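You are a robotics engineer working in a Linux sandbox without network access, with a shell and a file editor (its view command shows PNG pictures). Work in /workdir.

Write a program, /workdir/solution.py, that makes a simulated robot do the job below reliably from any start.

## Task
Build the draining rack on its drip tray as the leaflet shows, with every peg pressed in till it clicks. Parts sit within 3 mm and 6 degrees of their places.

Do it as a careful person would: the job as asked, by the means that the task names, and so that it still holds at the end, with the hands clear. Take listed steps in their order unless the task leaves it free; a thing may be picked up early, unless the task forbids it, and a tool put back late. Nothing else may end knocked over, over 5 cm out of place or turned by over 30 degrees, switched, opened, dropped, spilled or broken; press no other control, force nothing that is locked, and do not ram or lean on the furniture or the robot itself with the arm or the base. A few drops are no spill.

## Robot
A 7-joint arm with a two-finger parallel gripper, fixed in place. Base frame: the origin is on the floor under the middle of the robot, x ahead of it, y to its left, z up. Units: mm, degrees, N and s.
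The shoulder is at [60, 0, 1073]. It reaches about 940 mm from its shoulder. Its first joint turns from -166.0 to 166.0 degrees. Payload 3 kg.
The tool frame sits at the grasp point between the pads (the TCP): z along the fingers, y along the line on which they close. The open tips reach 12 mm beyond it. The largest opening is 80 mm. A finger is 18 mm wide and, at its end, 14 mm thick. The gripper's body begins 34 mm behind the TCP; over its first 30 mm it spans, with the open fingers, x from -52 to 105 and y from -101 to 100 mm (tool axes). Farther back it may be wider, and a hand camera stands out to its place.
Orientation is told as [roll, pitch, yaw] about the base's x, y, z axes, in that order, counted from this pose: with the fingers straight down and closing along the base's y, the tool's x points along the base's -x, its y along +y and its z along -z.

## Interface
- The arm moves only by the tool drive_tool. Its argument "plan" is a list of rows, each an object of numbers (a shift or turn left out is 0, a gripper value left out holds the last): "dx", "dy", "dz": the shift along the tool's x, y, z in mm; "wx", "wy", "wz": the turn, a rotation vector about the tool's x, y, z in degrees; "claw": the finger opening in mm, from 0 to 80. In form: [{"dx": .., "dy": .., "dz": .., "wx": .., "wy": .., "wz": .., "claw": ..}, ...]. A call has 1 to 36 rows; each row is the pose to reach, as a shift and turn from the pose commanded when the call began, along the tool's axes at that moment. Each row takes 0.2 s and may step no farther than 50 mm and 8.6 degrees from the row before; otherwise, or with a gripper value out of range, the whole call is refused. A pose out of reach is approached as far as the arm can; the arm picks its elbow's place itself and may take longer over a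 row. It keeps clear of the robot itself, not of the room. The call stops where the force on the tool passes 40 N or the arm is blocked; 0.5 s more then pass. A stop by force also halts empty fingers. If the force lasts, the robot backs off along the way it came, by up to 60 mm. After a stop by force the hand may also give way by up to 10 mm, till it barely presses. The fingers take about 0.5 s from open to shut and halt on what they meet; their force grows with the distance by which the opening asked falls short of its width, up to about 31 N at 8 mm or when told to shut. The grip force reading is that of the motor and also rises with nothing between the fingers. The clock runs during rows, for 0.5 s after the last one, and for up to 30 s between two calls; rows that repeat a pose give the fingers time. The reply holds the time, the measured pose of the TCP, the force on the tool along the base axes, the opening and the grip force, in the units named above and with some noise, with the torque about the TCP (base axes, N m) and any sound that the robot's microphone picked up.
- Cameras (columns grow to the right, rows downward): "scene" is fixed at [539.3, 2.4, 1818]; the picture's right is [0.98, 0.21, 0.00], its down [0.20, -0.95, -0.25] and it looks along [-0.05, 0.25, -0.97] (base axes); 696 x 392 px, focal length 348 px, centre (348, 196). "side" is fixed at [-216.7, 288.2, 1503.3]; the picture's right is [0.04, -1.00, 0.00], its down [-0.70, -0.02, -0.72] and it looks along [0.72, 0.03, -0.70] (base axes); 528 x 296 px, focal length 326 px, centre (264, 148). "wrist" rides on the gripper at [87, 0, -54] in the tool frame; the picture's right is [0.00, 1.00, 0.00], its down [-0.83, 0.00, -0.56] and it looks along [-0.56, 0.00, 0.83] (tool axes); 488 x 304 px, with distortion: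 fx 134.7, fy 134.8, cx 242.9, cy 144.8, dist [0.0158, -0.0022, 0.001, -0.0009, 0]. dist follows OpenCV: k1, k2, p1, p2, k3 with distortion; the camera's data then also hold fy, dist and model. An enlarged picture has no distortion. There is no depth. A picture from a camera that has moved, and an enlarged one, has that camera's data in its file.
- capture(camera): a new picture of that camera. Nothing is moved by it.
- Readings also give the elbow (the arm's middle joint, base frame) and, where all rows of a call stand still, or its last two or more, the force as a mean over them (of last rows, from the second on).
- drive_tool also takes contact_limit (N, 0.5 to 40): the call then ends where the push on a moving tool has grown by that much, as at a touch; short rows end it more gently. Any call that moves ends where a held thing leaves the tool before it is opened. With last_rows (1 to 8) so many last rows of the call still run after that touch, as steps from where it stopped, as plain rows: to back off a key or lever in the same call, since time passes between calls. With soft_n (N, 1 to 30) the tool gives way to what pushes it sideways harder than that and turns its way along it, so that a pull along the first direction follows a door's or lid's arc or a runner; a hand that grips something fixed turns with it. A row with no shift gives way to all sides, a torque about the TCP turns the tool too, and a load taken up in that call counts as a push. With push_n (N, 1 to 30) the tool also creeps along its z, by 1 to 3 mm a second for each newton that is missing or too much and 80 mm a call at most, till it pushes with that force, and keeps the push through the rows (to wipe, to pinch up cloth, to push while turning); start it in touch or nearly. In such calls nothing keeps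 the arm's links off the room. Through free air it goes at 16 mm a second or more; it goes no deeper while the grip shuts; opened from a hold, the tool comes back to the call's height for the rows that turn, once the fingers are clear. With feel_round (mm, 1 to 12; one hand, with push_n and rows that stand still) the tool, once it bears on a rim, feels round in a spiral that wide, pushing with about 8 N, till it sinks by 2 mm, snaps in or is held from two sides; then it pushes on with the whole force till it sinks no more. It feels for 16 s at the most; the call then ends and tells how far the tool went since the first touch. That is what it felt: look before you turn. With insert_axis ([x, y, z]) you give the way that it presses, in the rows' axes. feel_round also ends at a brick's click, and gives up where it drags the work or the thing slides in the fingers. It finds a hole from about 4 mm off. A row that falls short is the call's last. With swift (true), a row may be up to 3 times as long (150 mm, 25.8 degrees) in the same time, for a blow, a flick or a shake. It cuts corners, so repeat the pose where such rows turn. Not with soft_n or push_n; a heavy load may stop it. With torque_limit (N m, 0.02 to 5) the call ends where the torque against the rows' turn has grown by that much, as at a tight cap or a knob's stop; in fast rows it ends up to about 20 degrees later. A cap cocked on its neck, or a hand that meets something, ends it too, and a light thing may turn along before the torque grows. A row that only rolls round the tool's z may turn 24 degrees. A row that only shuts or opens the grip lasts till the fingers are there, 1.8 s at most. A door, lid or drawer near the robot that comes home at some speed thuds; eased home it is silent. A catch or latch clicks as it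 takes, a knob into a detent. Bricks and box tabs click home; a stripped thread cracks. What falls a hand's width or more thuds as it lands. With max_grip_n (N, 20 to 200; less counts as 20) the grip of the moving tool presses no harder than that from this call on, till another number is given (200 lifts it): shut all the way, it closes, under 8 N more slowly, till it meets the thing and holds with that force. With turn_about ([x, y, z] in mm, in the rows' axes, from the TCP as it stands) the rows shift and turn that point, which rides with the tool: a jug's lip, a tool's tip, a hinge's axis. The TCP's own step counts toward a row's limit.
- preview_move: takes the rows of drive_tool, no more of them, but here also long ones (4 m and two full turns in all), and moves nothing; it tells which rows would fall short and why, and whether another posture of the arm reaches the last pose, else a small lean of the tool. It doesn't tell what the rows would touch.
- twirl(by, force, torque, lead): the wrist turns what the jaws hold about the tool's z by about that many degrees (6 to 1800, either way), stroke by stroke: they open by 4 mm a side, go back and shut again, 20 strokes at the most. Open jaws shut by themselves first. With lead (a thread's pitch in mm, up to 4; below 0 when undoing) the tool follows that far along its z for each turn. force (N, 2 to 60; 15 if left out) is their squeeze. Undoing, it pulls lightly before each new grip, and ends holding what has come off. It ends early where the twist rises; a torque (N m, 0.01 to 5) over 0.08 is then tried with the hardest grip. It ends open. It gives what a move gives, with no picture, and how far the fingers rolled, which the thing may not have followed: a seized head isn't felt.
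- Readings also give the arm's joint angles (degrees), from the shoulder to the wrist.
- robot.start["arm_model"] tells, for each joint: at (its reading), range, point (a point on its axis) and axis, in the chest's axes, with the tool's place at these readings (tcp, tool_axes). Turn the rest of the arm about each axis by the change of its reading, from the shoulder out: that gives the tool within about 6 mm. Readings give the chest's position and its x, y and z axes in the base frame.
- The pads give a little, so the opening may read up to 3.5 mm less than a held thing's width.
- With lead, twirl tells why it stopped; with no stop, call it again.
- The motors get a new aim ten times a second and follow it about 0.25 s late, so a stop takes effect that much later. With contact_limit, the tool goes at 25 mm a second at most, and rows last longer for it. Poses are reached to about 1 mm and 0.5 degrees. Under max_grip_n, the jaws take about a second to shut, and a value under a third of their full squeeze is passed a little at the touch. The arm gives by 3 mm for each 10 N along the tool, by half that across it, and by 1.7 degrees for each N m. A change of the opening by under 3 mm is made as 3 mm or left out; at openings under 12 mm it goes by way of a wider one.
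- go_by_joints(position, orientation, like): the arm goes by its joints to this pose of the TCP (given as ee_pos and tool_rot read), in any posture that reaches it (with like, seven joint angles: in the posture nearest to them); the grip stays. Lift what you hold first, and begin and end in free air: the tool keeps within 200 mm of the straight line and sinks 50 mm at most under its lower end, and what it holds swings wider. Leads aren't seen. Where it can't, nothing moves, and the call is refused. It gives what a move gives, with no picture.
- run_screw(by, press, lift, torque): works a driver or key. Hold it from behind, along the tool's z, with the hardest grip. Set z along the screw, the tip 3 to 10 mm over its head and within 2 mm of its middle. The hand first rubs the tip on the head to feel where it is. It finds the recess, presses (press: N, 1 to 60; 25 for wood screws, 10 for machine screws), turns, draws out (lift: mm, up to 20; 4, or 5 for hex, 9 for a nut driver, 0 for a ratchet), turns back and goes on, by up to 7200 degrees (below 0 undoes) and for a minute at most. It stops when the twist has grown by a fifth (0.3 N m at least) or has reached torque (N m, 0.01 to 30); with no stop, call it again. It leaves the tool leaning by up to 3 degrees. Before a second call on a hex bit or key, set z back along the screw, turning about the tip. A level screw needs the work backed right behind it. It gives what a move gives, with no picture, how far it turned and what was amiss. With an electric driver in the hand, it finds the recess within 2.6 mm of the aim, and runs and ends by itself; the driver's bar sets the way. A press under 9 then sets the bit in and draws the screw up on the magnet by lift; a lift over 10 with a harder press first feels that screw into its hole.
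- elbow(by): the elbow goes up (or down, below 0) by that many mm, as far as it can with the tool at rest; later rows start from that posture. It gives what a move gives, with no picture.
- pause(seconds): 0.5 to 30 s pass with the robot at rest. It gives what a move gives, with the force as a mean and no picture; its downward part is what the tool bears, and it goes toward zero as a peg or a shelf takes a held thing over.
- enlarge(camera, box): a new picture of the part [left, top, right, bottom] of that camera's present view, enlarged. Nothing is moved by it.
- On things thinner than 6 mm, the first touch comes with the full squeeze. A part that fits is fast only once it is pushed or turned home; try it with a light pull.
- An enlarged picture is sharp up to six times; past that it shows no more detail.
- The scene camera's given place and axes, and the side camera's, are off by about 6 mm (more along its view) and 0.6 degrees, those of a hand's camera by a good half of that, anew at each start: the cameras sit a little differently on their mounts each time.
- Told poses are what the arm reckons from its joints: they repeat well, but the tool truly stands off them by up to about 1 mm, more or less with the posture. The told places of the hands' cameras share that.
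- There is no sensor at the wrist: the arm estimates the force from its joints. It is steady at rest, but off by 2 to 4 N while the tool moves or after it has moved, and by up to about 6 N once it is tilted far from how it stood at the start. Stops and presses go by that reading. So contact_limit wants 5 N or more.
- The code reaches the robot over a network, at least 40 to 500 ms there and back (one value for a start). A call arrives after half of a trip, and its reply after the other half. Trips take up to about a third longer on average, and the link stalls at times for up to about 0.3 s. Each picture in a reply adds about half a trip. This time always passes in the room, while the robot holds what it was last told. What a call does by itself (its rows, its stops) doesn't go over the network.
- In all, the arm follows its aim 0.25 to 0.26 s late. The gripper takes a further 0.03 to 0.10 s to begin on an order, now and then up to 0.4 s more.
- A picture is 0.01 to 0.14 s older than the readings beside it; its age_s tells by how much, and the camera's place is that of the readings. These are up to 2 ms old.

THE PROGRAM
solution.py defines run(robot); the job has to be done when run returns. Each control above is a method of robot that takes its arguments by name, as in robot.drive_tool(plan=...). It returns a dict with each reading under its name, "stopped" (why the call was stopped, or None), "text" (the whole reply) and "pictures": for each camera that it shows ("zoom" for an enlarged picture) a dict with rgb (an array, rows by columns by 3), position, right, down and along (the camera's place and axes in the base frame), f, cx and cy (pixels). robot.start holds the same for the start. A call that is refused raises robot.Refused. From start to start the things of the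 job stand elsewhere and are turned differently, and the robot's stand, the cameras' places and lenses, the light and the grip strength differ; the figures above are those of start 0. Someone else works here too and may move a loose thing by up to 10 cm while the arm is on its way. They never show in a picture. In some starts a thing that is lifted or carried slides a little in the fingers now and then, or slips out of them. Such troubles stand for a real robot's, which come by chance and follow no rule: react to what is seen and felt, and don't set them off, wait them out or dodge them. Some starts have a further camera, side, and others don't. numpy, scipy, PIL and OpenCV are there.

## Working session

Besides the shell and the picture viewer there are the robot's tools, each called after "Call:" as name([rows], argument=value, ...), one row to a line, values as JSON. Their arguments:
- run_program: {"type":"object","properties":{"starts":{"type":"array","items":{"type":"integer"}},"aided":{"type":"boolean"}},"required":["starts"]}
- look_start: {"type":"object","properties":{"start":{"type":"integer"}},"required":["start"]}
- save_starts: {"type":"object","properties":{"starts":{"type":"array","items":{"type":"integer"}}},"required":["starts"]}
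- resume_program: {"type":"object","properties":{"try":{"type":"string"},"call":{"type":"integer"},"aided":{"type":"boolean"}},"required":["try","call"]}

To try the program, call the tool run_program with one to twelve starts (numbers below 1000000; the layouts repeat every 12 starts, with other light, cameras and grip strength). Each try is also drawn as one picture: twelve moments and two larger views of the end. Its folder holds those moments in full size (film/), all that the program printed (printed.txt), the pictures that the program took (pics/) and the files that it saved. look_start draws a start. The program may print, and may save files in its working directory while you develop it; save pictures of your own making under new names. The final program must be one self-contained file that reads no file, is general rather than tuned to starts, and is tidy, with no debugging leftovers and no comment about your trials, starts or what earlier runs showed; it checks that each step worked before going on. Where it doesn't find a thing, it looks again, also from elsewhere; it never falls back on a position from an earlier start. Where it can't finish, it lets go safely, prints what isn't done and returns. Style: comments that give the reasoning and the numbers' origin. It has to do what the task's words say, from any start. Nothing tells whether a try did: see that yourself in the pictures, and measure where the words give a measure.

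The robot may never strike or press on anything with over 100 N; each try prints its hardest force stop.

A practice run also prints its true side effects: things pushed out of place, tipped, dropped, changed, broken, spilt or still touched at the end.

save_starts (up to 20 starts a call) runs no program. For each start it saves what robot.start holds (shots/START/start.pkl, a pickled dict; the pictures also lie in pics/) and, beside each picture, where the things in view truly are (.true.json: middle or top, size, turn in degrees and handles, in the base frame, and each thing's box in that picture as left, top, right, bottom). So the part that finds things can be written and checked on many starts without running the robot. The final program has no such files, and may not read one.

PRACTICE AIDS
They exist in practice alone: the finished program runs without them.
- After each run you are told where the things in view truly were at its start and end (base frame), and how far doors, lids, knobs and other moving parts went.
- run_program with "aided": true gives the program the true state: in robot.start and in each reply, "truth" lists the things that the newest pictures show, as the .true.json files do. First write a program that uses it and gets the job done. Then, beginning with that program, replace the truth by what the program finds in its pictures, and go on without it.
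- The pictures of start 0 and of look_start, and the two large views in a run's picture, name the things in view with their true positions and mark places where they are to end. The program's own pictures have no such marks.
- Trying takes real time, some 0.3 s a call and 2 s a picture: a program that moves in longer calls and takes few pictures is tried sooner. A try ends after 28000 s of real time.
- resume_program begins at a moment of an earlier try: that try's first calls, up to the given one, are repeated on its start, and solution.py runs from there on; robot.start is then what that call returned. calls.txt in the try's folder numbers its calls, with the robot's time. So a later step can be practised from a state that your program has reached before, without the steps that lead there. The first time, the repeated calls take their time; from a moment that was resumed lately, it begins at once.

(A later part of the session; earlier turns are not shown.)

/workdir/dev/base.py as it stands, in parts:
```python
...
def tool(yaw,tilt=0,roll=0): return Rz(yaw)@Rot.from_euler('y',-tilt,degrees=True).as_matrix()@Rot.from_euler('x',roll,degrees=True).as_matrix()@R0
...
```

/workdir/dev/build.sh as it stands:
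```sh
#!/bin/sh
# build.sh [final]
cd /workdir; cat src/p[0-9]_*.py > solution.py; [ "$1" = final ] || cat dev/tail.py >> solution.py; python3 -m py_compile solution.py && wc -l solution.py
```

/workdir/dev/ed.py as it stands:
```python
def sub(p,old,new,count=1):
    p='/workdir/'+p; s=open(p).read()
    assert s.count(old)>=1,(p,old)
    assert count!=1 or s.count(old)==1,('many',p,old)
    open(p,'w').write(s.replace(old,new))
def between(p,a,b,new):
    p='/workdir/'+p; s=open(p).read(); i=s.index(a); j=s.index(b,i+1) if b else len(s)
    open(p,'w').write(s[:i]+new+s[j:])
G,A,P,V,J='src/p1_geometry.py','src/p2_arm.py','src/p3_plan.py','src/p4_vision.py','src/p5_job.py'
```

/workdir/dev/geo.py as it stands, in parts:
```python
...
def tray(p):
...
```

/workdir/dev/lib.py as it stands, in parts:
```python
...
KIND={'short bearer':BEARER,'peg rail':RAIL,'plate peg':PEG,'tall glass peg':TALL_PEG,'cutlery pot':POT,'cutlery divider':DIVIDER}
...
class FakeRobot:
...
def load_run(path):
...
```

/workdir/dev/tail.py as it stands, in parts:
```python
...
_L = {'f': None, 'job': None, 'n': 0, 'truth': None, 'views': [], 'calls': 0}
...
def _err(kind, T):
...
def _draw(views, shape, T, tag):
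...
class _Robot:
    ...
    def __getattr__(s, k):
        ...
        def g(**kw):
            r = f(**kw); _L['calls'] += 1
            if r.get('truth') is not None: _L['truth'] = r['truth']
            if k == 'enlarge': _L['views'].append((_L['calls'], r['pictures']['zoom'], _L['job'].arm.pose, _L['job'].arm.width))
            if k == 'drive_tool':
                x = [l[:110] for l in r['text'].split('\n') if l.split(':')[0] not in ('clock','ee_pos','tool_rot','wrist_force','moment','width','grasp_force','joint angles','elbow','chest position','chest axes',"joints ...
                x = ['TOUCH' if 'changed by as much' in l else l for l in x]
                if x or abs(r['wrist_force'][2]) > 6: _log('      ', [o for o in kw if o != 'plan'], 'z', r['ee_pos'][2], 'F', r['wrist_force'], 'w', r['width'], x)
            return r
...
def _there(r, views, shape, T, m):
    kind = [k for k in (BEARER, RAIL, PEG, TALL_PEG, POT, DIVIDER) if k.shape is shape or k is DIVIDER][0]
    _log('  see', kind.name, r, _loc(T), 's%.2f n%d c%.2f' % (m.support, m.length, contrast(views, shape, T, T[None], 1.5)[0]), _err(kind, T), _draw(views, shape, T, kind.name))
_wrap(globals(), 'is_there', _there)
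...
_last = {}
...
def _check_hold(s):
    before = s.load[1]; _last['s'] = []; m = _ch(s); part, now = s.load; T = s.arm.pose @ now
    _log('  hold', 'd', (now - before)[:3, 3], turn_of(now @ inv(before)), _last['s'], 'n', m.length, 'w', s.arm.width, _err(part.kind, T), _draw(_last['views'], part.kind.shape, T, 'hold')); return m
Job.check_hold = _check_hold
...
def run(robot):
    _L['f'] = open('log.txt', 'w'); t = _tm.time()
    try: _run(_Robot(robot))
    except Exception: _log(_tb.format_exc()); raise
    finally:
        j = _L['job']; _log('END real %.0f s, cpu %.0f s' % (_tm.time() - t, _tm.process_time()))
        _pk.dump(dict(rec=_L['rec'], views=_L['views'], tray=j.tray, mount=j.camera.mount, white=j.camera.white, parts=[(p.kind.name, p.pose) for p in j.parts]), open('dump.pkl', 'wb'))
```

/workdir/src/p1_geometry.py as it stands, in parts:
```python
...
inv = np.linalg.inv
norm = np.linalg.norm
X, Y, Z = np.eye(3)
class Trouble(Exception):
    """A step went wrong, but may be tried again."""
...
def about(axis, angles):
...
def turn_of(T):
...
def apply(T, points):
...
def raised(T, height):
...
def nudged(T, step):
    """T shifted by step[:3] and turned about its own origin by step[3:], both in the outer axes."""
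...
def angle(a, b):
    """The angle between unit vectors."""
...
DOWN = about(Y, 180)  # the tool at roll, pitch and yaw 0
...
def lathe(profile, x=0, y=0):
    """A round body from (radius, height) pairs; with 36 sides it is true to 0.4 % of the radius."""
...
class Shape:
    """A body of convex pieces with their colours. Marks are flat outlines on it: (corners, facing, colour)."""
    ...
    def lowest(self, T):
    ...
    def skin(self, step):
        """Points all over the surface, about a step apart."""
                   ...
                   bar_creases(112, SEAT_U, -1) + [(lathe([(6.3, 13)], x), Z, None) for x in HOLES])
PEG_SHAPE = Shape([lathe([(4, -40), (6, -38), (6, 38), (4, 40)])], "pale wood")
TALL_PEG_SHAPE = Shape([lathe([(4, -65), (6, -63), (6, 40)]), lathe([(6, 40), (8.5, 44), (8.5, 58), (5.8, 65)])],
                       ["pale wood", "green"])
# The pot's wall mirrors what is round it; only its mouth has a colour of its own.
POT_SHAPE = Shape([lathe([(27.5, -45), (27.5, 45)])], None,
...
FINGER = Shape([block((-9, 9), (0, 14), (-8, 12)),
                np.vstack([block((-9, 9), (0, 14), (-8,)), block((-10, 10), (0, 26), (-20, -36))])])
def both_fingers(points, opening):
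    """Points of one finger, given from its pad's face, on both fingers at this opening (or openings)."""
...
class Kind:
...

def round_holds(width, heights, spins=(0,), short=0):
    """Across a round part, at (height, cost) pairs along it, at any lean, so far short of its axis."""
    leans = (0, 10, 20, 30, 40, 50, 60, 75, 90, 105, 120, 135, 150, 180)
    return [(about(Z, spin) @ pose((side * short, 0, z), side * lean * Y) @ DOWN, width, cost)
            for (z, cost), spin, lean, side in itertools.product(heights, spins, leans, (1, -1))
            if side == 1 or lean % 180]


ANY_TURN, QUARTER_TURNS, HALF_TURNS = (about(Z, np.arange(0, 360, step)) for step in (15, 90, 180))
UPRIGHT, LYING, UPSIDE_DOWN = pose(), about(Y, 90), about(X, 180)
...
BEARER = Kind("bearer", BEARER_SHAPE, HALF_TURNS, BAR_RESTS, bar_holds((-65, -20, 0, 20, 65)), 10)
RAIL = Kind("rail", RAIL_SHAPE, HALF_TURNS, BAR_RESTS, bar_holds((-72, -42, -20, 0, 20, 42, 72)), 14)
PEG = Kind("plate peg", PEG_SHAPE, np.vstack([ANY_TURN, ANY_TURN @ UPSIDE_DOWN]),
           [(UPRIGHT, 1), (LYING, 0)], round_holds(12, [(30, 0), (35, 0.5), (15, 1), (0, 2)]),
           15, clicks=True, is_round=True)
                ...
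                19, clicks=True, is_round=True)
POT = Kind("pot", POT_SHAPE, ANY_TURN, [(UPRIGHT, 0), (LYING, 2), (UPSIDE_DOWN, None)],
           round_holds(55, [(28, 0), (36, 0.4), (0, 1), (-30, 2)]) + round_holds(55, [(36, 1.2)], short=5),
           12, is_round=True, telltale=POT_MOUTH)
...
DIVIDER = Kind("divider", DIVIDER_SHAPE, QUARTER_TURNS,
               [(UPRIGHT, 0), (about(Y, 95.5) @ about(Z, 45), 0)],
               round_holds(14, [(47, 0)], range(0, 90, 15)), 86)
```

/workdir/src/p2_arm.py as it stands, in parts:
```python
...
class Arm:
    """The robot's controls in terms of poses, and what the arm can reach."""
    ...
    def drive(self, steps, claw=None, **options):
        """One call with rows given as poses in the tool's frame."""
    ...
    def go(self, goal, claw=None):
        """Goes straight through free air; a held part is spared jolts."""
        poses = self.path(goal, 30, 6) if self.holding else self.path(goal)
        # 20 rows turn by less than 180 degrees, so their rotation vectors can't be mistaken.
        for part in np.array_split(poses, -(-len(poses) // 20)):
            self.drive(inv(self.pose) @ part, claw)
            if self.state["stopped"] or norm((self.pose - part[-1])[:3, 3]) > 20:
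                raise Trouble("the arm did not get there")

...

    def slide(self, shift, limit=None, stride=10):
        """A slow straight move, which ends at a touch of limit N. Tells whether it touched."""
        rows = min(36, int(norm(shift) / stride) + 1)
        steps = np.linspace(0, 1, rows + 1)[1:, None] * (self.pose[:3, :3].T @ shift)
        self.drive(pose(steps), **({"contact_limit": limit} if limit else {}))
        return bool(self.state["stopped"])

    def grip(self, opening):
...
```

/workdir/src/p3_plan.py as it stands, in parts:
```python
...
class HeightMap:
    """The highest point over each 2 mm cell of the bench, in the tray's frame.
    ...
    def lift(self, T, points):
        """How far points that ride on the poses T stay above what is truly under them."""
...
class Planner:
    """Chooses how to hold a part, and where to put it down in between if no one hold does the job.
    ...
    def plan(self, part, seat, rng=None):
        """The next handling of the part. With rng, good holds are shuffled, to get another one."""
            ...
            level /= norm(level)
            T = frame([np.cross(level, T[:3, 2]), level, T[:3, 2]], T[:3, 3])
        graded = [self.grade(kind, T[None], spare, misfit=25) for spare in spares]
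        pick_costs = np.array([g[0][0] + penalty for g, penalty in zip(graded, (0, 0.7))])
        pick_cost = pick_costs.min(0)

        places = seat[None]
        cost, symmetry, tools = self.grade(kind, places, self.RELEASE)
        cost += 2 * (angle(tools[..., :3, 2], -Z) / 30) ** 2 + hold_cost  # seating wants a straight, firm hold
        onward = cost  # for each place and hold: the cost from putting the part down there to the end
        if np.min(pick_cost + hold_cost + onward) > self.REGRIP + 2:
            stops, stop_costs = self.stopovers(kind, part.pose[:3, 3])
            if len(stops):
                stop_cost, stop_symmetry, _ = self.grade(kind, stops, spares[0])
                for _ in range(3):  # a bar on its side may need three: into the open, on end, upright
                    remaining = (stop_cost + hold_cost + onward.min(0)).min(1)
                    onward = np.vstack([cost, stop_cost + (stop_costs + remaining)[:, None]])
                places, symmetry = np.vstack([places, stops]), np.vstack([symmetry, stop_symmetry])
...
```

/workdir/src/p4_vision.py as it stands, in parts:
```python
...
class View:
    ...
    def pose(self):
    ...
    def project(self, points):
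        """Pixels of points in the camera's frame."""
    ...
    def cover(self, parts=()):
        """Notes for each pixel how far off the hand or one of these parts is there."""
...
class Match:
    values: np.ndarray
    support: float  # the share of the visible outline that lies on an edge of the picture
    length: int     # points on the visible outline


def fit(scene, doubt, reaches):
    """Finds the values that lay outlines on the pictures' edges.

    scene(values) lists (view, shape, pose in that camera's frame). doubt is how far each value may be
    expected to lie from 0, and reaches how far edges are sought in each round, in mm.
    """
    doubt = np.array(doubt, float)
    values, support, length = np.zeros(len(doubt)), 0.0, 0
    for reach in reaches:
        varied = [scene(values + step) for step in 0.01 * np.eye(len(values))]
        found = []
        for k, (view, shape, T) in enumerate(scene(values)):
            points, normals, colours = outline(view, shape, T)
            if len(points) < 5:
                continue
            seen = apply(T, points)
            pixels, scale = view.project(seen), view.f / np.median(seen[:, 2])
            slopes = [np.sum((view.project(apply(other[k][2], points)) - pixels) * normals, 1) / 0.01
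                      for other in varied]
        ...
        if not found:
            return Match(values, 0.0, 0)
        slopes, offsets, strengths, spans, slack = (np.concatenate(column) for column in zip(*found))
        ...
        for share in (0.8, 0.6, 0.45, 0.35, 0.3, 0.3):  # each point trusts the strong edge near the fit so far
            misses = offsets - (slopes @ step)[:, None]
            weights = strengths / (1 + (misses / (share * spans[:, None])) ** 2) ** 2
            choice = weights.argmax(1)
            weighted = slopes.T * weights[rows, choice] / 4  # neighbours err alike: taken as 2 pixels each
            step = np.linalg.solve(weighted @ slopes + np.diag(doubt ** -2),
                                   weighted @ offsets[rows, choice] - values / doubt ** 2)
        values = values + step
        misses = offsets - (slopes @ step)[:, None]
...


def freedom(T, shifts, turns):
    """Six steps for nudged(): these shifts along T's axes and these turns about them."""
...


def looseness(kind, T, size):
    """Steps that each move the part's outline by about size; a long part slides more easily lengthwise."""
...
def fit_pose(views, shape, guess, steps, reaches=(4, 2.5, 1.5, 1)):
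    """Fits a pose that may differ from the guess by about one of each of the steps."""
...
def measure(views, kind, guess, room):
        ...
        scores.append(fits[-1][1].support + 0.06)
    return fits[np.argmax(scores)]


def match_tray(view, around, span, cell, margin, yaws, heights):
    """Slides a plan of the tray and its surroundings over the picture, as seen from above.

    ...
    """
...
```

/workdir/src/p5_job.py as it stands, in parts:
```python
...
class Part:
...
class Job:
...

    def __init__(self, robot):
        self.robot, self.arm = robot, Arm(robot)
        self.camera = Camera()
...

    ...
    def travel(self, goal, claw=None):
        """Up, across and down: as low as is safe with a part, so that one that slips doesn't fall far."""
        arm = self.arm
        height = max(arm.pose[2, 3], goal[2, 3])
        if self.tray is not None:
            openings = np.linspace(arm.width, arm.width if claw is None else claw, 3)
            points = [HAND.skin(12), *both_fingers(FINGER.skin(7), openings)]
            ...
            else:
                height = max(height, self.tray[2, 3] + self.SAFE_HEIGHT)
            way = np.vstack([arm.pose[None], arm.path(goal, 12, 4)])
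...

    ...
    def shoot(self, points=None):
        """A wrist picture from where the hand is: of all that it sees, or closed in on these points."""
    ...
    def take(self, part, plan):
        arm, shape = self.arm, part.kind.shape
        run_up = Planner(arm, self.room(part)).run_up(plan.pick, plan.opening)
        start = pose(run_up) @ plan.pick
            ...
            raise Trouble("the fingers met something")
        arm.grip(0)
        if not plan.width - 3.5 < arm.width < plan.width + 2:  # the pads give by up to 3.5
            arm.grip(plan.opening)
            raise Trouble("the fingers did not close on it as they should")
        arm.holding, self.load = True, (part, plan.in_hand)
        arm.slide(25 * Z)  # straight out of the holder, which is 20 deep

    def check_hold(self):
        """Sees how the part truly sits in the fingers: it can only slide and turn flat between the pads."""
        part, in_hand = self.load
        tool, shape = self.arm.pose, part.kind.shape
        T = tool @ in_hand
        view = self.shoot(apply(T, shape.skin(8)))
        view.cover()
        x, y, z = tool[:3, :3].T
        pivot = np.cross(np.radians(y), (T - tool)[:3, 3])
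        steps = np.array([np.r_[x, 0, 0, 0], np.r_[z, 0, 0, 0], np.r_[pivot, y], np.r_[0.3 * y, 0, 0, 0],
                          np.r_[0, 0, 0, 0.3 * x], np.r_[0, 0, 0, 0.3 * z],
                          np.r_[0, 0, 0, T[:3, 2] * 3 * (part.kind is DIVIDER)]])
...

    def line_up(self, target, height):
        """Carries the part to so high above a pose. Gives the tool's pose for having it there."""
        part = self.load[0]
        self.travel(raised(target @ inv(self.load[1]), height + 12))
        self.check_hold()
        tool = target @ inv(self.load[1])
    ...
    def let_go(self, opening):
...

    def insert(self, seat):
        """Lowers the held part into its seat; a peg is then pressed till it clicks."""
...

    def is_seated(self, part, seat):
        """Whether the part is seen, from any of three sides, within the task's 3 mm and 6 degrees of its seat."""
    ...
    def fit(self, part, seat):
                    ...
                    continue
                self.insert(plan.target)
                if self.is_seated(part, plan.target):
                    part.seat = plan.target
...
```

View /workdir/dev/a.png

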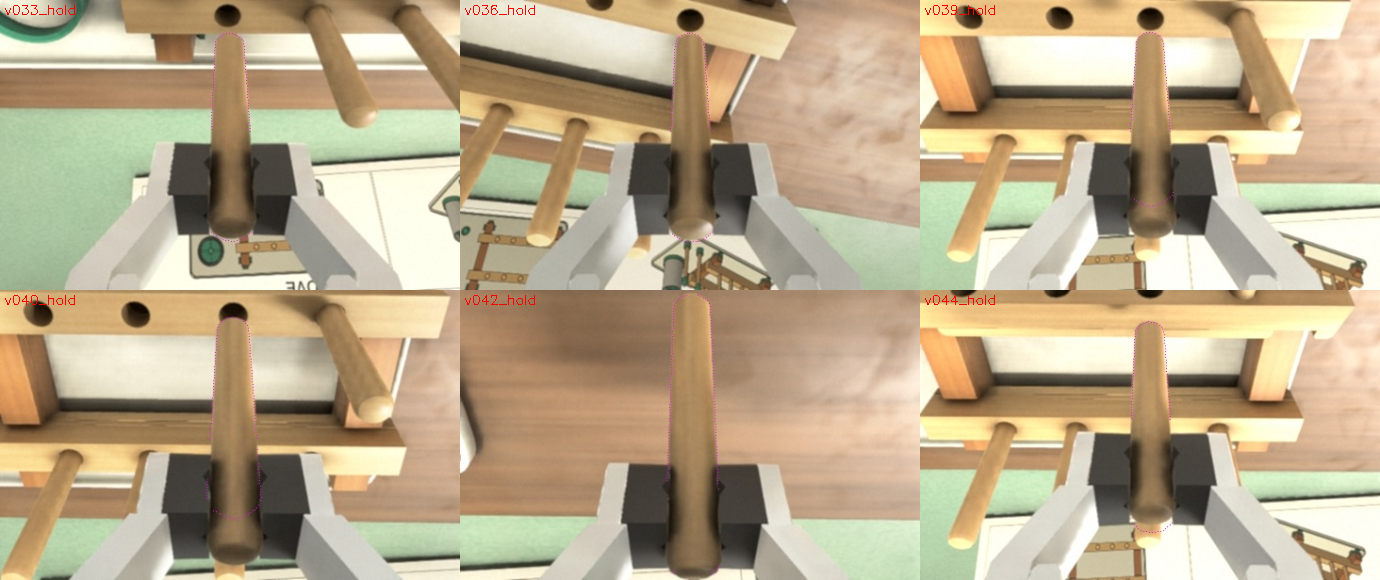

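```bash
cd /workdir/dev; cat > holds.py <<'E'
from lib import *
import re
def holds(runs,names=('plate peg',)):
    out=[]
    for run in runs:
        V,D=load_run(run); plan=None
        for l in open(f'/workdir/runs/{run}/log.txt'):
            m=re.match(r'\s*(\d+)\s+\d+ PLAN (.*?) lean (\d+)>(\d+)',l)
            if m: plan=m; fresh=True
            m=re.match(r'\s*(\d+)\s+\d+\s+hold d',l)
            if m and fresh and plan[2] in names and plan[3]=='0' and plan[4]=='0':
                out.append((run[:3]+run[9:],int(m[1]),V[int(m[1])],plan[2])); fresh=False
    return out
if __name__=='__main__':
    H=holds(['013_start1205','013_start1200','012_start1207','011_start10']); ims=[]
    for run,c,v,_ in H[::3][:8]:
        Tc=inv(v.pose)@v.tool@pose((0,0,30))@DOWN
        q=v.project(apply(Tc,np.array([[0,0,38.]])))[0].astype(int); k=4
        im=cv2.resize(np.pad(v.rgb,((60,60),(60,60),(0,0)))[q[1]+60-40:q[1]+60+40,q[0]+60-40:q[0]+60+40].astype(np.uint8),None,fx=k,fy=k,interpolation=cv2.INTER_CUBIC)
        for r,z,col in ((6,38,(255,0,255)),(4,40,(0,255,255))):
            for p in v.project(apply(Tc,lathe([(r,z)]))): cv2.circle(im,tuple(((p-q+40.5)*k).astype(int).tolist()),0,col,1)
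        ims.append(im)
    cv2.imwrite('a.png',np.vstack([np.hstack(ims[:4]),np.hstack(ims[4:8])])[...,::-1]); print(len(H))
E
python3 holds.py
```

```text
26
```

View /workdir/dev/a.png

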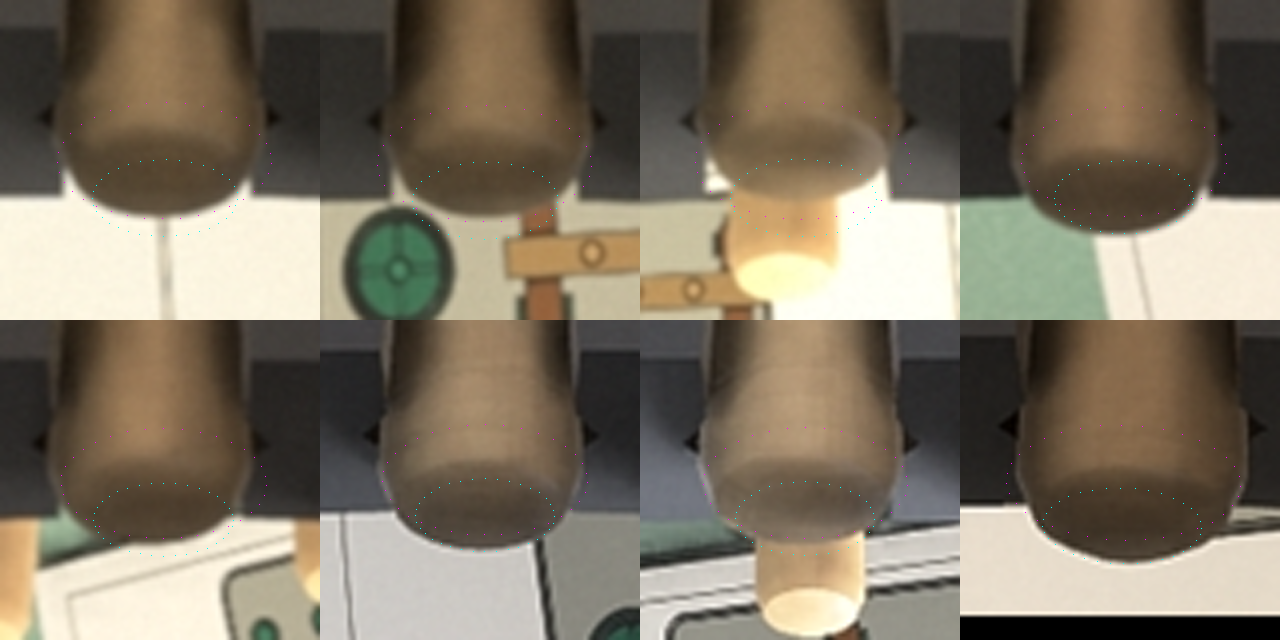

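```bash
cd /workdir/dev; cat > t3.py <<'E'
from holds import *
H=holds(['013_start1205','013_start1200','012_start1207','011_start10'])
for _,_,v,_ in H: v.cover()
def steps_for(tool,T):
    x, y, z = tool[:3, :3].T; pivot = np.cross(np.radians(y), (T - tool)[:3, 3])
    return np.array([np.r_[x, 0, 0, 0], np.r_[z, 0, 0, 0], np.r_[pivot, y], np.r_[0.3 * y, 0, 0, 0],np.r_[0, 0, 0, 0.3 * x], np.r_[0, 0, 0, 0.3 * z]])
for col in ('pale wood',None):
  for r,t in ((4,2),(4.4,2),(4.4,4),(4.8,2),(4.8,3),(4.8,4),(4.8,5),(5.1,3)):
    sh=Shape([lathe([(r,-40),(6,t-40),(6,40-t),(r,40)])],col,[(lathe([(r,40)]),Z,None),(lathe([(r,-40)]),-Z,None)]); out=[]
    for run,c,v,_ in H:
        T0=v.tool@pose((0,0,30))@DOWN; T,m=fit_pose([v],sh,T0,steps_for(v.tool,T0)*.7,(2.5,1.5,1,1))
        d=inv(v.tool)@T; out.append((m.support,d[0,3],d[2,3]-30,apply(d,-40*Z[None])[0,0]))
    out=np.array(out); print(col,r,t,out.mean(0),out.std(0))
E
python3 t3.py
```

```text
pale wood 4 2 [ 0.84 -0.02  0.25 -0.12] [0.07 0.22 0.35 0.31]
pale wood 4.4 2 [ 0.89  0.02  0.46 -0.14] [0.06 0.23 0.41 0.32]
pale wood 4.4 4 [0.88 0.25 0.42 0.25] [0.06 0.23 0.4  0.28]
pale wood 4.8 2 [ 0.91  0.11  0.63 -0.02] [0.06 0.26 0.41 0.34]
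pale wood 4.8 3 [0.91 0.18 0.62 0.1 ] [0.07 0.24 0.42 0.3 ]
pale wood 4.8 4 [0.91 0.26 0.61 0.22] [0.07 0.23 0.42 0.28]
pale wood 4.8 5 [0.91 0.29 0.6  0.28] [0.07 0.25 0.41 0.3 ]
pale wood 5.1 3 [0.87 0.17 0.55 0.18] [0.08 0.27 0.44 0.38]
None 4 2 [ 0.89 -0.04  0.3  -0.18] [0.05 0.25 0.41 0.41]
None 4.4 2 [ 0.92 -0.02  0.45 -0.2 ] [0.06 0.28 0.43 0.47]
None 4.4 4 [0.91 0.26 0.39 0.26] [0.06 0.25 0.42 0.34]
None 4.8 2 [ 0.92 -0.02  0.5  -0.19] [0.08 0.3  0.47 0.48]
None 4.8 3 [0.93 0.14 0.5  0.07] [0.08 0.28 0.51 0.42]
None 4.8 4 [0.93 0.23 0.51 0.21] [0.07 0.29 0.47 0.42]
None 4.8 5 [0.93 0.23 0.46 0.22] [0.07 0.32 0.46 0.46]
None 5.1 3 [0.9  0.1  0.55 0.07] [0.07 0.31 0.5  0.49]
```

```bash
cd /workdir/dev; python3 - <<'E'
from ed import *
between(G,'PEG_SHAPE = Shape(','# The pot\'s wall','''PEG_SHAPE = Shape([lathe([(4.8, -40), (6, -37), (6, 37), (4.8, 40)])], "pale wood",
                  [(lathe([(4.8, 40 * end)]), end * Z, None) for end in (1, -1)])
TALL_PEG_SHAPE = Shape([lathe([(4.8, -65), (6, -62), (6, 40)]), lathe([(6, 40), (8.5, 44), (8.5, 58), (5.8, 65)])],
                       ["pale wood", "green"], [(lathe([(5.8, 65)]), Z, None)])
''')
sub(V,'''    length: int     # points on the visible outline
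''','''    length: int     # points on the visible outline
    detail: float   # as support, but ends and notches, which alone fix some value, count as much as long sides
''')
sub(V,'values, support, length = np.zeros(len(doubt)), 0.0, 0','values = np.zeros(len(doubt))')
sub(V,'return Match(values, 0.0, 0)','return Match(values, 0.0, 0, 0.0)')
between(V,'        misses = offsets - (slopes @ step)[:, None]\n        support =','def freedom(','''    misses = offsets - (slopes @ step)[:, None]
    hits = np.max(np.minimum(1, strengths / 0.3) * (abs(misses) < slack[:, None]), axis=1)
    leverage = np.sum(slopes @ inv(slopes.T @ slopes + np.diag(doubt ** -2)) * slopes, 1)
    return Match(values, hits.mean(), len(hits), np.average(hits, weights=leverage + 1e-9))


''')
sub(V,'def match_tray(','''def measure_hold(view, kind, expected):
    """The pose of a part in the fingers, where it can only slide and turn flat between the pads."""
    x, y, z = view.tool[:3, :3].T
    lever = np.cross(np.radians(y), (expected - view.tool)[:3, 3])
    slips = np.array([np.r_[x, 0, 0, 0], np.r_[z, 0, 0, 0], np.r_[lever, y]])
    play = np.array([np.r_[0.3 * y, 0, 0, 0], np.r_[0, 0, 0, 0.3 * x], np.r_[0, 0, 0, 0.3 * z],
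                     np.r_[0, 0, 0, expected[:3, 2] * 3 * (kind is DIVIDER)]])
    best = fit_pose([view], kind.shape, expected, 0.7 * np.vstack([slips, play]), (3, 2, 1.5, 1))
    if best[1].detail > 0.85:
        return best
    # It may have slid. One picture can be read in several ways, so a larger slip must fit better.
    top = best[1].detail + 0.03
    for slip in itertools.product((-4, 0, 4), (-5, 0, 5, 10), (-12, -6, 0, 6, 12)):
        T, match = fit_pose([view], kind.shape, nudged(expected, slip @ slips), np.vstack([2 * slips, play]), (3, 2, 1))
        score = match.detail - (norm((T - expected)[:3, 3]) + norm(turn_of(T @ inv(expected)))) / 150
        if score > top:
            best, top = (T, match), score
    return best


def match_tray(''')
between(J,'    def check_hold(','    def line_up(','''    def check_hold(self):
        """Sees how the part truly sits in the fingers."""
        part, in_hand = self.load
        expected = self.arm.pose @ in_hand
        view = self.shoot(apply(expected, part.kind.shape.skin(8)))
        view.cover()
        T, match = measure_hold(view, part.kind, expected)
        self.load = part, inv(view.tool) @ T
        return match

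''')
T='dev/tail.py'
sub(T,"_last['s'], 'n', m.length","'s%.2f d%.2f fits%d' % (m.support, m.detail, len(_last['s'])), 'n', m.length")
sub(T,"'s%.2f n%d c%.2f' % (m.support, m.length,","'s%.2f d%.2f n%d c%.2f' % (m.support, m.detail, m.length,")
sub(T,"if k == 'enlarge':","_L.setdefault('joints', []).append(r.get('joint angles'))\n            if k == 'enlarge':")
sub(T,"dict(rec=_L['rec'],","dict(joints=_L['joints'], rec=_L['rec'],")
E
cat > t_hold.py <<'E'
from holds import *
name=sys.argv[1]; kind={k.name:k for k in KIND.values()}[name]
H=holds(['013_start1205','013_start1200','012_start1207','011_start10'],(name,)); rng=np.random.default_rng(1)
g={'plate peg':30,'tall peg':52,'pot':28,'divider':47,'rail':8,'bearer':8}[name]; bad=0; n=0; t0=time.time()
for run,c,v,_ in H:
    v.cover(); T0=v.tool@pose((0,0,g))@DOWN
    if kind is DIVIDER: T0=max([T0@about(Z,a) for a in range(0,90,15)],key=lambda T:fit_pose([v],kind.shape,T,looseness(kind,T,1))[1].support)
    R,m=measure_hold(v,kind,T0); out=['%s %d ref %s d%.2f'%(run,c,(inv(v.tool)@R)[:3,3],m.detail)]; tip=lambda T:apply(inv(v.tool)@T,np.array([[0,0,kind.shape.lowest(pose())]]))[0]
    for k in range(3):
        s=[(0,rng.uniform(3,10),0),(rng.uniform(-2,2),rng.uniform(0,4),rng.uniform(-10,10)),(rng.uniform(-4,4),rng.uniform(-2,8),rng.uniform(-5,5))][k]
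        E=v.tool@inv(pose((s[0],0,s[1]),s[2]*Y))@inv(v.tool)@R
        T,mm=measure_hold(v,kind,E); e=tip(T)-tip(R); n+=1
        if norm(e)>1.2: bad+=1; out.append('slip %s err %s d%.2f'%(np.array(s),e,mm.detail))
    if len(out)>1 or m.detail<.8 or norm((R-T0)[:3,3])>1.8: print(' | '.join(out),flush=True)
print(name,bad,'of',n,'%.0fs'%(time.time()-t0))
E
(for k in "tall peg" pot divider rail bearer; do python3 t_hold.py "$k"; done > f0.txt 2>&1 &); python3 t_hold.py "plate peg"; sleep 1; cat f0.txt
```

```text
0131205 269 ref [ 1.7   0.3  31.11] d0.83 | slip [ 1.88  2.06 -7.68] err [-1.64  0.06  2.56] d0.86
0131205 310 ref [ 1.53 -0.05 31.08] d0.80 | slip [0.   7.15 0.  ] err [-1.93  0.02  1.98] d0.80 | slip [ 0.73  3.15 -6.17] err [-0.9   0.04  1.15] d0.80 | slip [-1.81 -1.93  1.46] err [0.3  0.1  1.74] d0.85
0131205 344 ref [-2.88  0.21 33.52] d0.89
0131205 413 ref [ 0.31 -0.13 31.42] d0.88 | slip [ 1.05  2.79 -7.43] err [-1.3  -0.11  1.39] d0.96 | slip [-1.08  2.48 -1.32] err [-1.74 -0.11  1.96] d0.96
0131205 484 ref [-3.19 -0.2  34.57] d0.89
0131200 248 ref [-0.24  0.25 30.38] d0.92 | slip [0.   8.38 0.  ] err [-1.41  0.17  1.35] d0.94
0131200 283 ref [-0.25  0.11 30.49] d0.81 | slip [-1.93  1.97  9.43] err [-9.    0.01 -2.41] d0.72
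0131200 316 ref [ 0.09 -0.42 30.29] d0.87 | slip [-1.7   5.83 -2.49] err [-1.28 -0.23  0.37] d0.94
0131200 353 ref [ 0.28 -0.46 30.56] d0.85 | slip [0.   3.53 0.  ] err [-1.37 -0.17  1.22] d0.89 | slip [ 0.7   2.28 -6.83] err [-1.64 -0.15  1.68] d0.88
0131200 388 ref [ 0.04  0.12 30.1 ] d0.93 | slip [0.   6.76 0.  ] err [-1.28  0.15  1.42] d0.90 | slip [ 1.21  4.07 -4.66] err [ 6.73  0.05 -9.79] d0.95
0131200 422 ref [ 0.09 -0.31 30.85] d0.85 | slip [0.   6.01 0.  ] err [-2.04 -0.25  1.99] d0.92
0121207 202 ref [ 0.25  0.36 30.77] d0.88 | slip [0.   9.12 0.  ] err [ 6.31  0.06 -9.68] d0.98 | slip [-1.63  2.53  2.33] err [-0.1   0.08 -1.31] d0.87 | slip [-3.81 -1.34  4.64] err [-1.83  0.08  1.52] d0.91
0121207 237 ref [ 0.37 -0.1  30.4 ] d0.90 | slip [0.   7.52 0.  ] err [ 1.71 -0.08 -1.14] d0.88
0121207 273 ref [ 0.44 -0.17 30.31] d0.89 | slip [-1.99  1.46 -8.83] err [12.27  0.08 -1.76] d0.78
0121207 309 ref [ 0.36 -0.3  30.74] d0.85 | slip [0.   8.22 0.  ] err [ 1.65 -0.03 -1.05] d0.90 | slip [-2.6   2.85 -1.24] err [ 3.86 -0.03 -1.46] d0.86
0121207 345 ref [ 0.44  0.35 30.97] d0.93 | slip [0.   7.36 0.  ] err [-1.42  0.15  1.52] d0.95 | slip [ 0.66  0.64 -1.16] err [-1.75  0.14  2.14] d0.93 | slip [-0.58 -0.77  4.66] err [-0.84  0.16  1.22] d0.93
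0121207 382 ref [ 0.43 -0.14 30.73] d0.93 | slip [0.   7.84 0.  ] err [ 3.34 -0.06 -6.48] d0.90 | slip [-0.46  2.46 -5.  ] err [-1.72 -0.09  1.33] d0.93 | slip [ 2.51  2.67 -2.27] err [-0.94 -0.07  1.34] d0.92
0121207 451 ref [ 0.26 -0.11 31.  ] d0.85 | slip [ 0.17  1.6  -2.98] err [-2.15  0.01  1.46] d0.96 | slip [ 1.81  6.68 -4.51] err [  7.1   -0.22 -11.44] d0.95
01110 229 ref [-0.31  0.   30.27] d0.98 | slip [0.   7.77 0.  ] err [ 5.01 -0.05 -7.42] d0.97 | slip [ 0.13  0.63 -4.48] err [ 3.35 -0.03 -5.06] d1.00 | slip [-3.17  1.94 -3.63] err [ 4.07 -0.04 -6.22] d1.00
01110 299 ref [ 0.52  0.01 31.24] d0.93 | slip [0.   5.01 0.  ] err [ 1.02  0.   -0.69] d0.93
01110 335 ref [ 0.4  -0.   30.71] d0.92 | slip [0.   3.14 0.  ] err [-1.59 -0.11  0.3 ] d0.93 | slip [1.53 0.83 1.23] err [-1.36 -0.05  0.25] d0.92
01110 371 ref [ 0.22 -0.24 30.22] d0.94 | slip [0.   3.59 0.  ] err [ 2.55 -0.03 -3.89] d0.98 | slip [0.87 1.28 3.87] err [ 2.94 -0.02 -5.36] d0.98 | slip [-2.9   2.24  0.35] err [ 1.98 -0.04 -1.21] d0.87
plate peg 38 of 78 40s
01110 572 ref [ 0.3  -0.07 52.39] d0.93 | slip [-3.5   4.41  3.53] err [ 0.54 -0.1  -1.23] d0.96
tall peg 1 of 9 6s
0121207 487 ref [-0.   -0.4  28.59] d0.88 | slip [ 1.88  2.06 -7.68] err [-1.3  -0.23  0.43] d0.94
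01110 511 ref [-0.55  0.47 28.54] d0.87 | slip [0.   7.15 0.  ] err [ 0.65  0.02 -6.7 ] d0.85 | slip [ 0.73  3.15 -6.17] err [-1.26 -0.05 -0.47] d0.92 | slip [-1.81 -1.93  1.46] err [-1.34 -0.04 -0.46] d0.92
pot 4 of 9 8s
0121207 520 ref [ 0.1  -0.86 47.06] d0.97 | slip [0.   6.58 0.  ] err [-1.58 -0.14 -0.12] d0.98 | slip [0.2  0.11 5.07] err [-1.53 -0.16 -0.5 ] d0.97
divider 2 of 6 4s
0131205 146 ref [-1.72  1.16  9.68] d0.96
0131205 176 ref [ 0.04 -0.07 20.37] d0.99 | slip [0.   4.96 0.  ] err [-0.62 -0.04 -2.57] d0.86
0131205 200 ref [-1.47  0.61  9.1 ] d0.94
0131200 141 ref [-1.87 -0.97  8.08] d0.95
0131200 170 ref [ 1.32 -0.13  4.7 ] d0.72 | slip [0.   8.82 0.  ] err [ 2.51  1.25 -7.38] d0.68 | slip [-0.41  0.02 -4.75] err [1.07 0.04 1.74] d0.68 | slip [2.94 4.32 3.1 ] err [-3.35 -0.15 -3.78] d0.64
0121207 141 ref [0.83 0.56 7.7 ] d0.98 | slip [0.   5.39 0.  ] err [-0.27  0.05 -2.86] d0.90
```

```bash
cd /workdir/dev; python3 - <<'E'
from ed import *
sub(V,"    if best[1].detail > 0.85:","    if best[1].detail > 0.72:")
sub(V,"top = best[1].detail + 0.03","top = best[1].detail + 0.08")
# holds for lying pegs
between(G,'def round_holds(','ANY_TURN,','''def round_holds(width, heights, spins=(0,), short=0, leans=(0, 10, 20, 30, 40, 50, 60, 75, 90, 105, 120, 135, 150, 180)):
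    """Across a round part, at (height, cost) pairs along it, at leans from its axis, so far short of that axis."""
    return [(about(Z, spin) @ pose((side * short, 0, z), side * lean * Y) @ DOWN, width, cost)
            for (z, cost), spin, lean, side in itertools.product(heights, spins, leans, (1, -1))
            if side == 1 or lean % 180]


def tip_holds(width, heights, axis_height):
    """For a thin part that lies on the bench: the finger tips, 18 wide and 12 long, stay 0.7 above that."""
    return [hold for lean in (60, 75, 90) for hold in round_holds(
        width, heights, leans=[lean], short=np.dot((9, 12), about(Z, lean)[:2, 0]) + 0.7 - axis_height)]


''')
between(G,'PEG = Kind(','POT = Kind(','''PEG = Kind("plate peg", PEG_SHAPE, np.vstack([ANY_TURN, ANY_TURN @ UPSIDE_DOWN]), [(UPRIGHT, 1), (LYING, 0)],
           round_holds(12, [(30, 0), (35, 0.5), (15, 1), (0, 2)]) + tip_holds(12, [(30, 3), (15, 3), (0, 3)], 6),
           15, clicks=True, is_round=True)
TALL_PEG = Kind("tall peg", TALL_PEG_SHAPE, ANY_TURN, [(UPRIGHT, 3), (about(Y, 88.8), 0)],
                round_holds(17, [(52, 0)]) + round_holds(12, [(20, 1)])
                + tip_holds(17, [(50, 2)], 8.5) + tip_holds(12, [(15, 3), (-20, 3)], 7),
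                19, clicks=True, is_round=True)
''')
# arm
between(A,'            if self.state["stopped"] or norm(','    def slide(','''            if self.state["stopped"] or norm((self.pose - part[-1])[:3, 3]) > 40:
                raise Trouble("the arm did not get there")

    def settle(self, goal):
        """Rows count from the commanded pose, not the reached one, so what is left is taken out."""
        for tolerance in (0.3, 0.3, 0.4, 1.5):
            left = inv(self.pose) @ goal
            if norm(left[:3, 3]) < tolerance and norm(turn_of(left)) < 0.7 * tolerance:
                return
            self.go(goal)
        raise Trouble("the arm did not get there")

''')
between(J,'        height = max(arm.pose[2, 3], goal[2, 3])','            openings = np.linspace','''        height = 0
        if self.tray is not None:
''')
sub(J,"height = max(height, self.tray[2, 3] + self.SAFE_HEIGHT)","height = self.tray[2, 3] + self.SAFE_HEIGHT")
sub(J,'''        arm.holding, self.load = True, (part, plan.in_hand)
        arm.slide(25 * Z)  # straight out of the holder, which is 20 deep
''','''        arm.holding, self.load = True, (part, plan.in_hand)
''')
sub(J,'''        part = self.load[0]
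        self.travel(raised(target''','''        part = self.load[0]
        self.arm.slide(25 * Z)  # slowly out of whatever it stands in; the holder is 20 deep
        self.travel(raised(target''')
between(J,'    def insert(','    def is_seated(','''    def lower(self, tool, limit):
        """Lowers the hand toward this pose till it touches. Tells how far above the pose it stopped."""
        self.arm.slide((tool[2, 3] - 4 - self.arm.pose[2, 3]) * Z, limit, stride=5)
        return self.arm.pose[2, 3] - tool[2, 3]

    def set_in(self, seat):
        """Lowers a part that fits loosely into its seat, feeling for the way in if it meets an edge."""
        arm, entry = self.arm, self.load[0].kind.entry
        for _ in range(3):
            tool = self.line_up(seat, entry + 7)
            proud = self.lower(tool, 8)
            if proud > 3:
                arm.drive([pose()] * 5, push_n=10, feel_round=6, insert_axis=(-arm.pose[2, :3]).tolist())
                proud = self.lower(tool, 10) if arm.push < 5 else arm.pose[2, 3] - tool[2, 3]
            if proud < 3:
                return self.let_go(min(80, arm.width + Planner.RELEASE))
            arm.slide(max(0, entry - 15 - proud) * Z)
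        raise Trouble("it would not go in")

    def find_hole(self, seat):
        """Taps a peg's tip round the aim till it sinks. Rubbing it round would tilt it in the fingers."""
        arm, entry = self.arm, self.load[0].kind.entry
        tool = self.line_up(seat, entry + 5)
        for offset in self.TAPS @ about(Z, turn_of(tool @ DOWN)[2])[:3, :2].T:
            arm.settle(raised(pose(offset) @ tool, entry + 5))
            proud = self.lower(tool, 8)
            if proud < entry - 6:  # it first meets resistance 5 short of its seat
                return
            arm.slide((entry + 5 - proud) * Z)
        raise Trouble("its hole was not found")

    def press_home(self):
        """A peg clicks at about 15 N. Steps of 3 mm add 10 N at most, and push straighter than push_n."""
        arm = self.arm
        for _ in range(8):
            if arm.clicked or arm.push > 26:
                break
            arm.slide(-3 * Z)
        home = arm.clicked or arm.push > 26
        self.let_go(min(80, arm.width + Planner.RELEASE))
        if not home:
            raise Trouble("it did not click")

''')
sub(J,'''    def __init__(self, robot):
        self.robot, self.arm''','''    # A peg's tapered tip finds a hole from 1.5 off: these rings of aims cover 5 mm, along the tool's x first.
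    TAPS = np.array([(0, 0)] + [radius * about(Z, yaw)[:2, 0] for radius, step in ((2.1, 60), (3.9, 30))
                                for yaw in sorted(range(0, 360, step), key=lambda yaw: abs((yaw + 90) % 180 - 90))])

    def __init__(self, robot):
        self.robot, self.arm''')
sub(J,'''                self.insert(plan.target)
''','''                self.arm.clicked = False
                if not part.kind.clicks:
                    self.set_in(plan.target)
                else:
                    # A peg that already stands in its hole isn't pulled out: the rail would come with it.
                    if norm((part.pose - seat)[:3, 3]) > 9:
                        self.find_hole(plan.target)
                    self.press_home()
''')
T='dev/tail.py'
sub(T,"_err(part.kind, T), _draw(_last","_err(part.kind, T), 'EXP' + _err(part.kind, s.arm.pose @ before)[3:], _draw(_last")
E
cat > t3.py <<'E'
from lib import *
V,D=load_run('013_start1205'); tray=D['tray']; K={k.name:k for k in KIND.values()}
parts=[Part(K[n],p) for n,p in D['parts']]; arm=Arm(FakeRobot(5))
peg=[p for p in parts if p.kind is PEG and abs(p.pose[2,2])<.5][0]
def chain(part,seat):
    room=HeightMap(tray,[p for p in parts if p is not peg]); out=[]
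    for i in range(4):
        t=time.time()
        try: r=Planner(arm,room).plan(part,seat)
        except Trouble as e: out.append(str(e)); break
        out.append('%.0f>%.0f g%s %s up%.0f %.1fs'%(angle(r.pick[:3,2],-Z),angle((r.target@inv(r.in_hand))[:3,2],-Z),inv(r.in_hand)[:3,3].round(),(inv(tray)@r.target)[:2,3].round(),r.target[2,2],time.time()-t))
        part=Part(part.kind,r.target)
        if r.final: break
    print(part.kind.name,' | '.join(out))
chain(peg,tray@pose((21,-42.5,63)))
for yaw in (0,45,90,135): chain(Part(PEG,tray@pose((-250,0,-1),yaw*Z)@LYING),tray@pose((21,-42.5,63)))
chain(Part(PEG,tray@pose((0,0,6))@LYING),tray@pose((21,-42.5,63)))
chain(Part(PEG,tray@pose((165,-15,6))@LYING),tray@pose((21,-42.5,63)))
for yaw in (0,90,200): chain(Part(TALL_PEG,tray@pose((-250,0,.3),yaw*Z)@about(Y,88.8)),tray@pose((150,-55,65)))
for yaw in (0,90,200): chain(Part(POT,tray@pose((-250,0,20.5),yaw*Z)@LYING),tray@pose((173,45,45)))
chain(Part(POT,tray@pose((-250,0,38))@UPSIDE_DOWN),tray@pose((173,45,45)))
chain(Part(BEARER,tray@pose((-250,0,6),70*Z)@UPSIDE_DOWN),tray@pose((-92,0,13),90*Z))
E
python3 t3.py; ./build.sh
```

```text
plate peg no way to take it
plate peg 30>60 g[ 5. -8. 30.] [ 21. -42.] up1 1.2s
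plate peg 30>60 g[ 5. -8. 30.] [ 21. -42.] up1 1.1s
plate peg 30>60 g[ 5. -8. 30.] [ 21. -42.] up1 1.1s
plate peg 30>60 g[ 5. -8. 30.] [ 21. -42.] up1 1.0s
plate peg no way to take it
plate peg 30>60 g[-2. -9. 30.] [ 420. -125.] up1 1.0s | 0>0 g[ 0.  0. 30.] [ 21. -42.] up1 0.6s
tall peg 29>60 g[ 6. -4. 50.] [-255.   -5.] up1 0.9s | 0>0 g[-0. -0. 52.] [150. -55.] up1 0.3s
tall peg 29>60 g[ 6. -4. 50.] [-255.   -5.] up1 0.9s | 0>0 g[-0. -0. 52.] [150. -55.] up1 0.3s
tall peg 29>60 g[ 6. -4. 50.] [-255.   -5.] up1 0.9s | 0>0 g[-0. -0. 52.] [150. -55.] up1 0.3s
pot 40>50 g[-0. -0. 28.] [-255.   -5.] up1 1.0s | 0>0 g[-0. -0. 28.] [173.  45.] up1 0.5s
pot 40>50 g[-0. -0. 28.] [-255.   -5.] up1 1.0s | 0>0 g[-0. -0. 28.] [173.  45.] up1 0.5s
pot 50>40 g[-0.  0. 28.] [173.  45.] up1 1.1s
pot 45>45 g[  0.  -0. -30.] [-255.   -5.] up0 1.1s | 50>40 g[-0.  0. 28.] [173.  45.] up1 0.5s
bearer no way to take it
1611 solution.py
```

```bash
cd /workdir/dev; python3 - <<'E'
from ed import *
sub(P,'''        cost += 2 * (angle(tools[..., :3, 2], -Z) / 30) ** 2 + hold_cost  # seating wants a straight, firm hold
''','''        lean = angle(tools[..., :3, 2], -Z)
        cost += 2 * (lean / 30) ** 2 + hold_cost  # seating wants a straight, firm hold, and pressing needs one
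        cost[(lean > 45) & kind.clicks] = np.inf
''')
sub(V,"    return fits[np.argmax(scores)]\n","""    T, match = fits[np.argmax(scores)]
    sunk = -room.lift(T, skin)
    return raised(T, sunk * (0 < sunk < 3)), match
""")
sub(J,'''        arm, shape = self.arm, part.kind.shape
        run_up = Planner(arm, self.room(part)).run_up(''','''        arm, shape, room = self.arm, part.kind.shape, self.room(part)
        run_up = Planner(arm, room).run_up(''')
sub(J,'''        arm.grip(0)
''','''        if room.lift(plan.pick, both_fingers(FINGER.skin(7), plan.opening)) < 1.5 and not arm.state["stopped"]:
            arm.slide(-3 * Z, 6, stride=1)  # a thin part that lies flat needs the tips right down on the bench
        arm.grip(0)
''')
E
sed -i 's/^chain(peg,/peg.pose=raised(peg.pose,-HeightMap(tray,[]).lift(peg.pose,PEG.shape.skin(4))); chain(peg,/' t3.py; python3 t3.py | head -5; ./build.sh
```

```text
plate peg no way to take it
plate peg no way to take it
plate peg no way to take it
plate peg no way to take it
plate peg no way to take it
1617 solution.py
```

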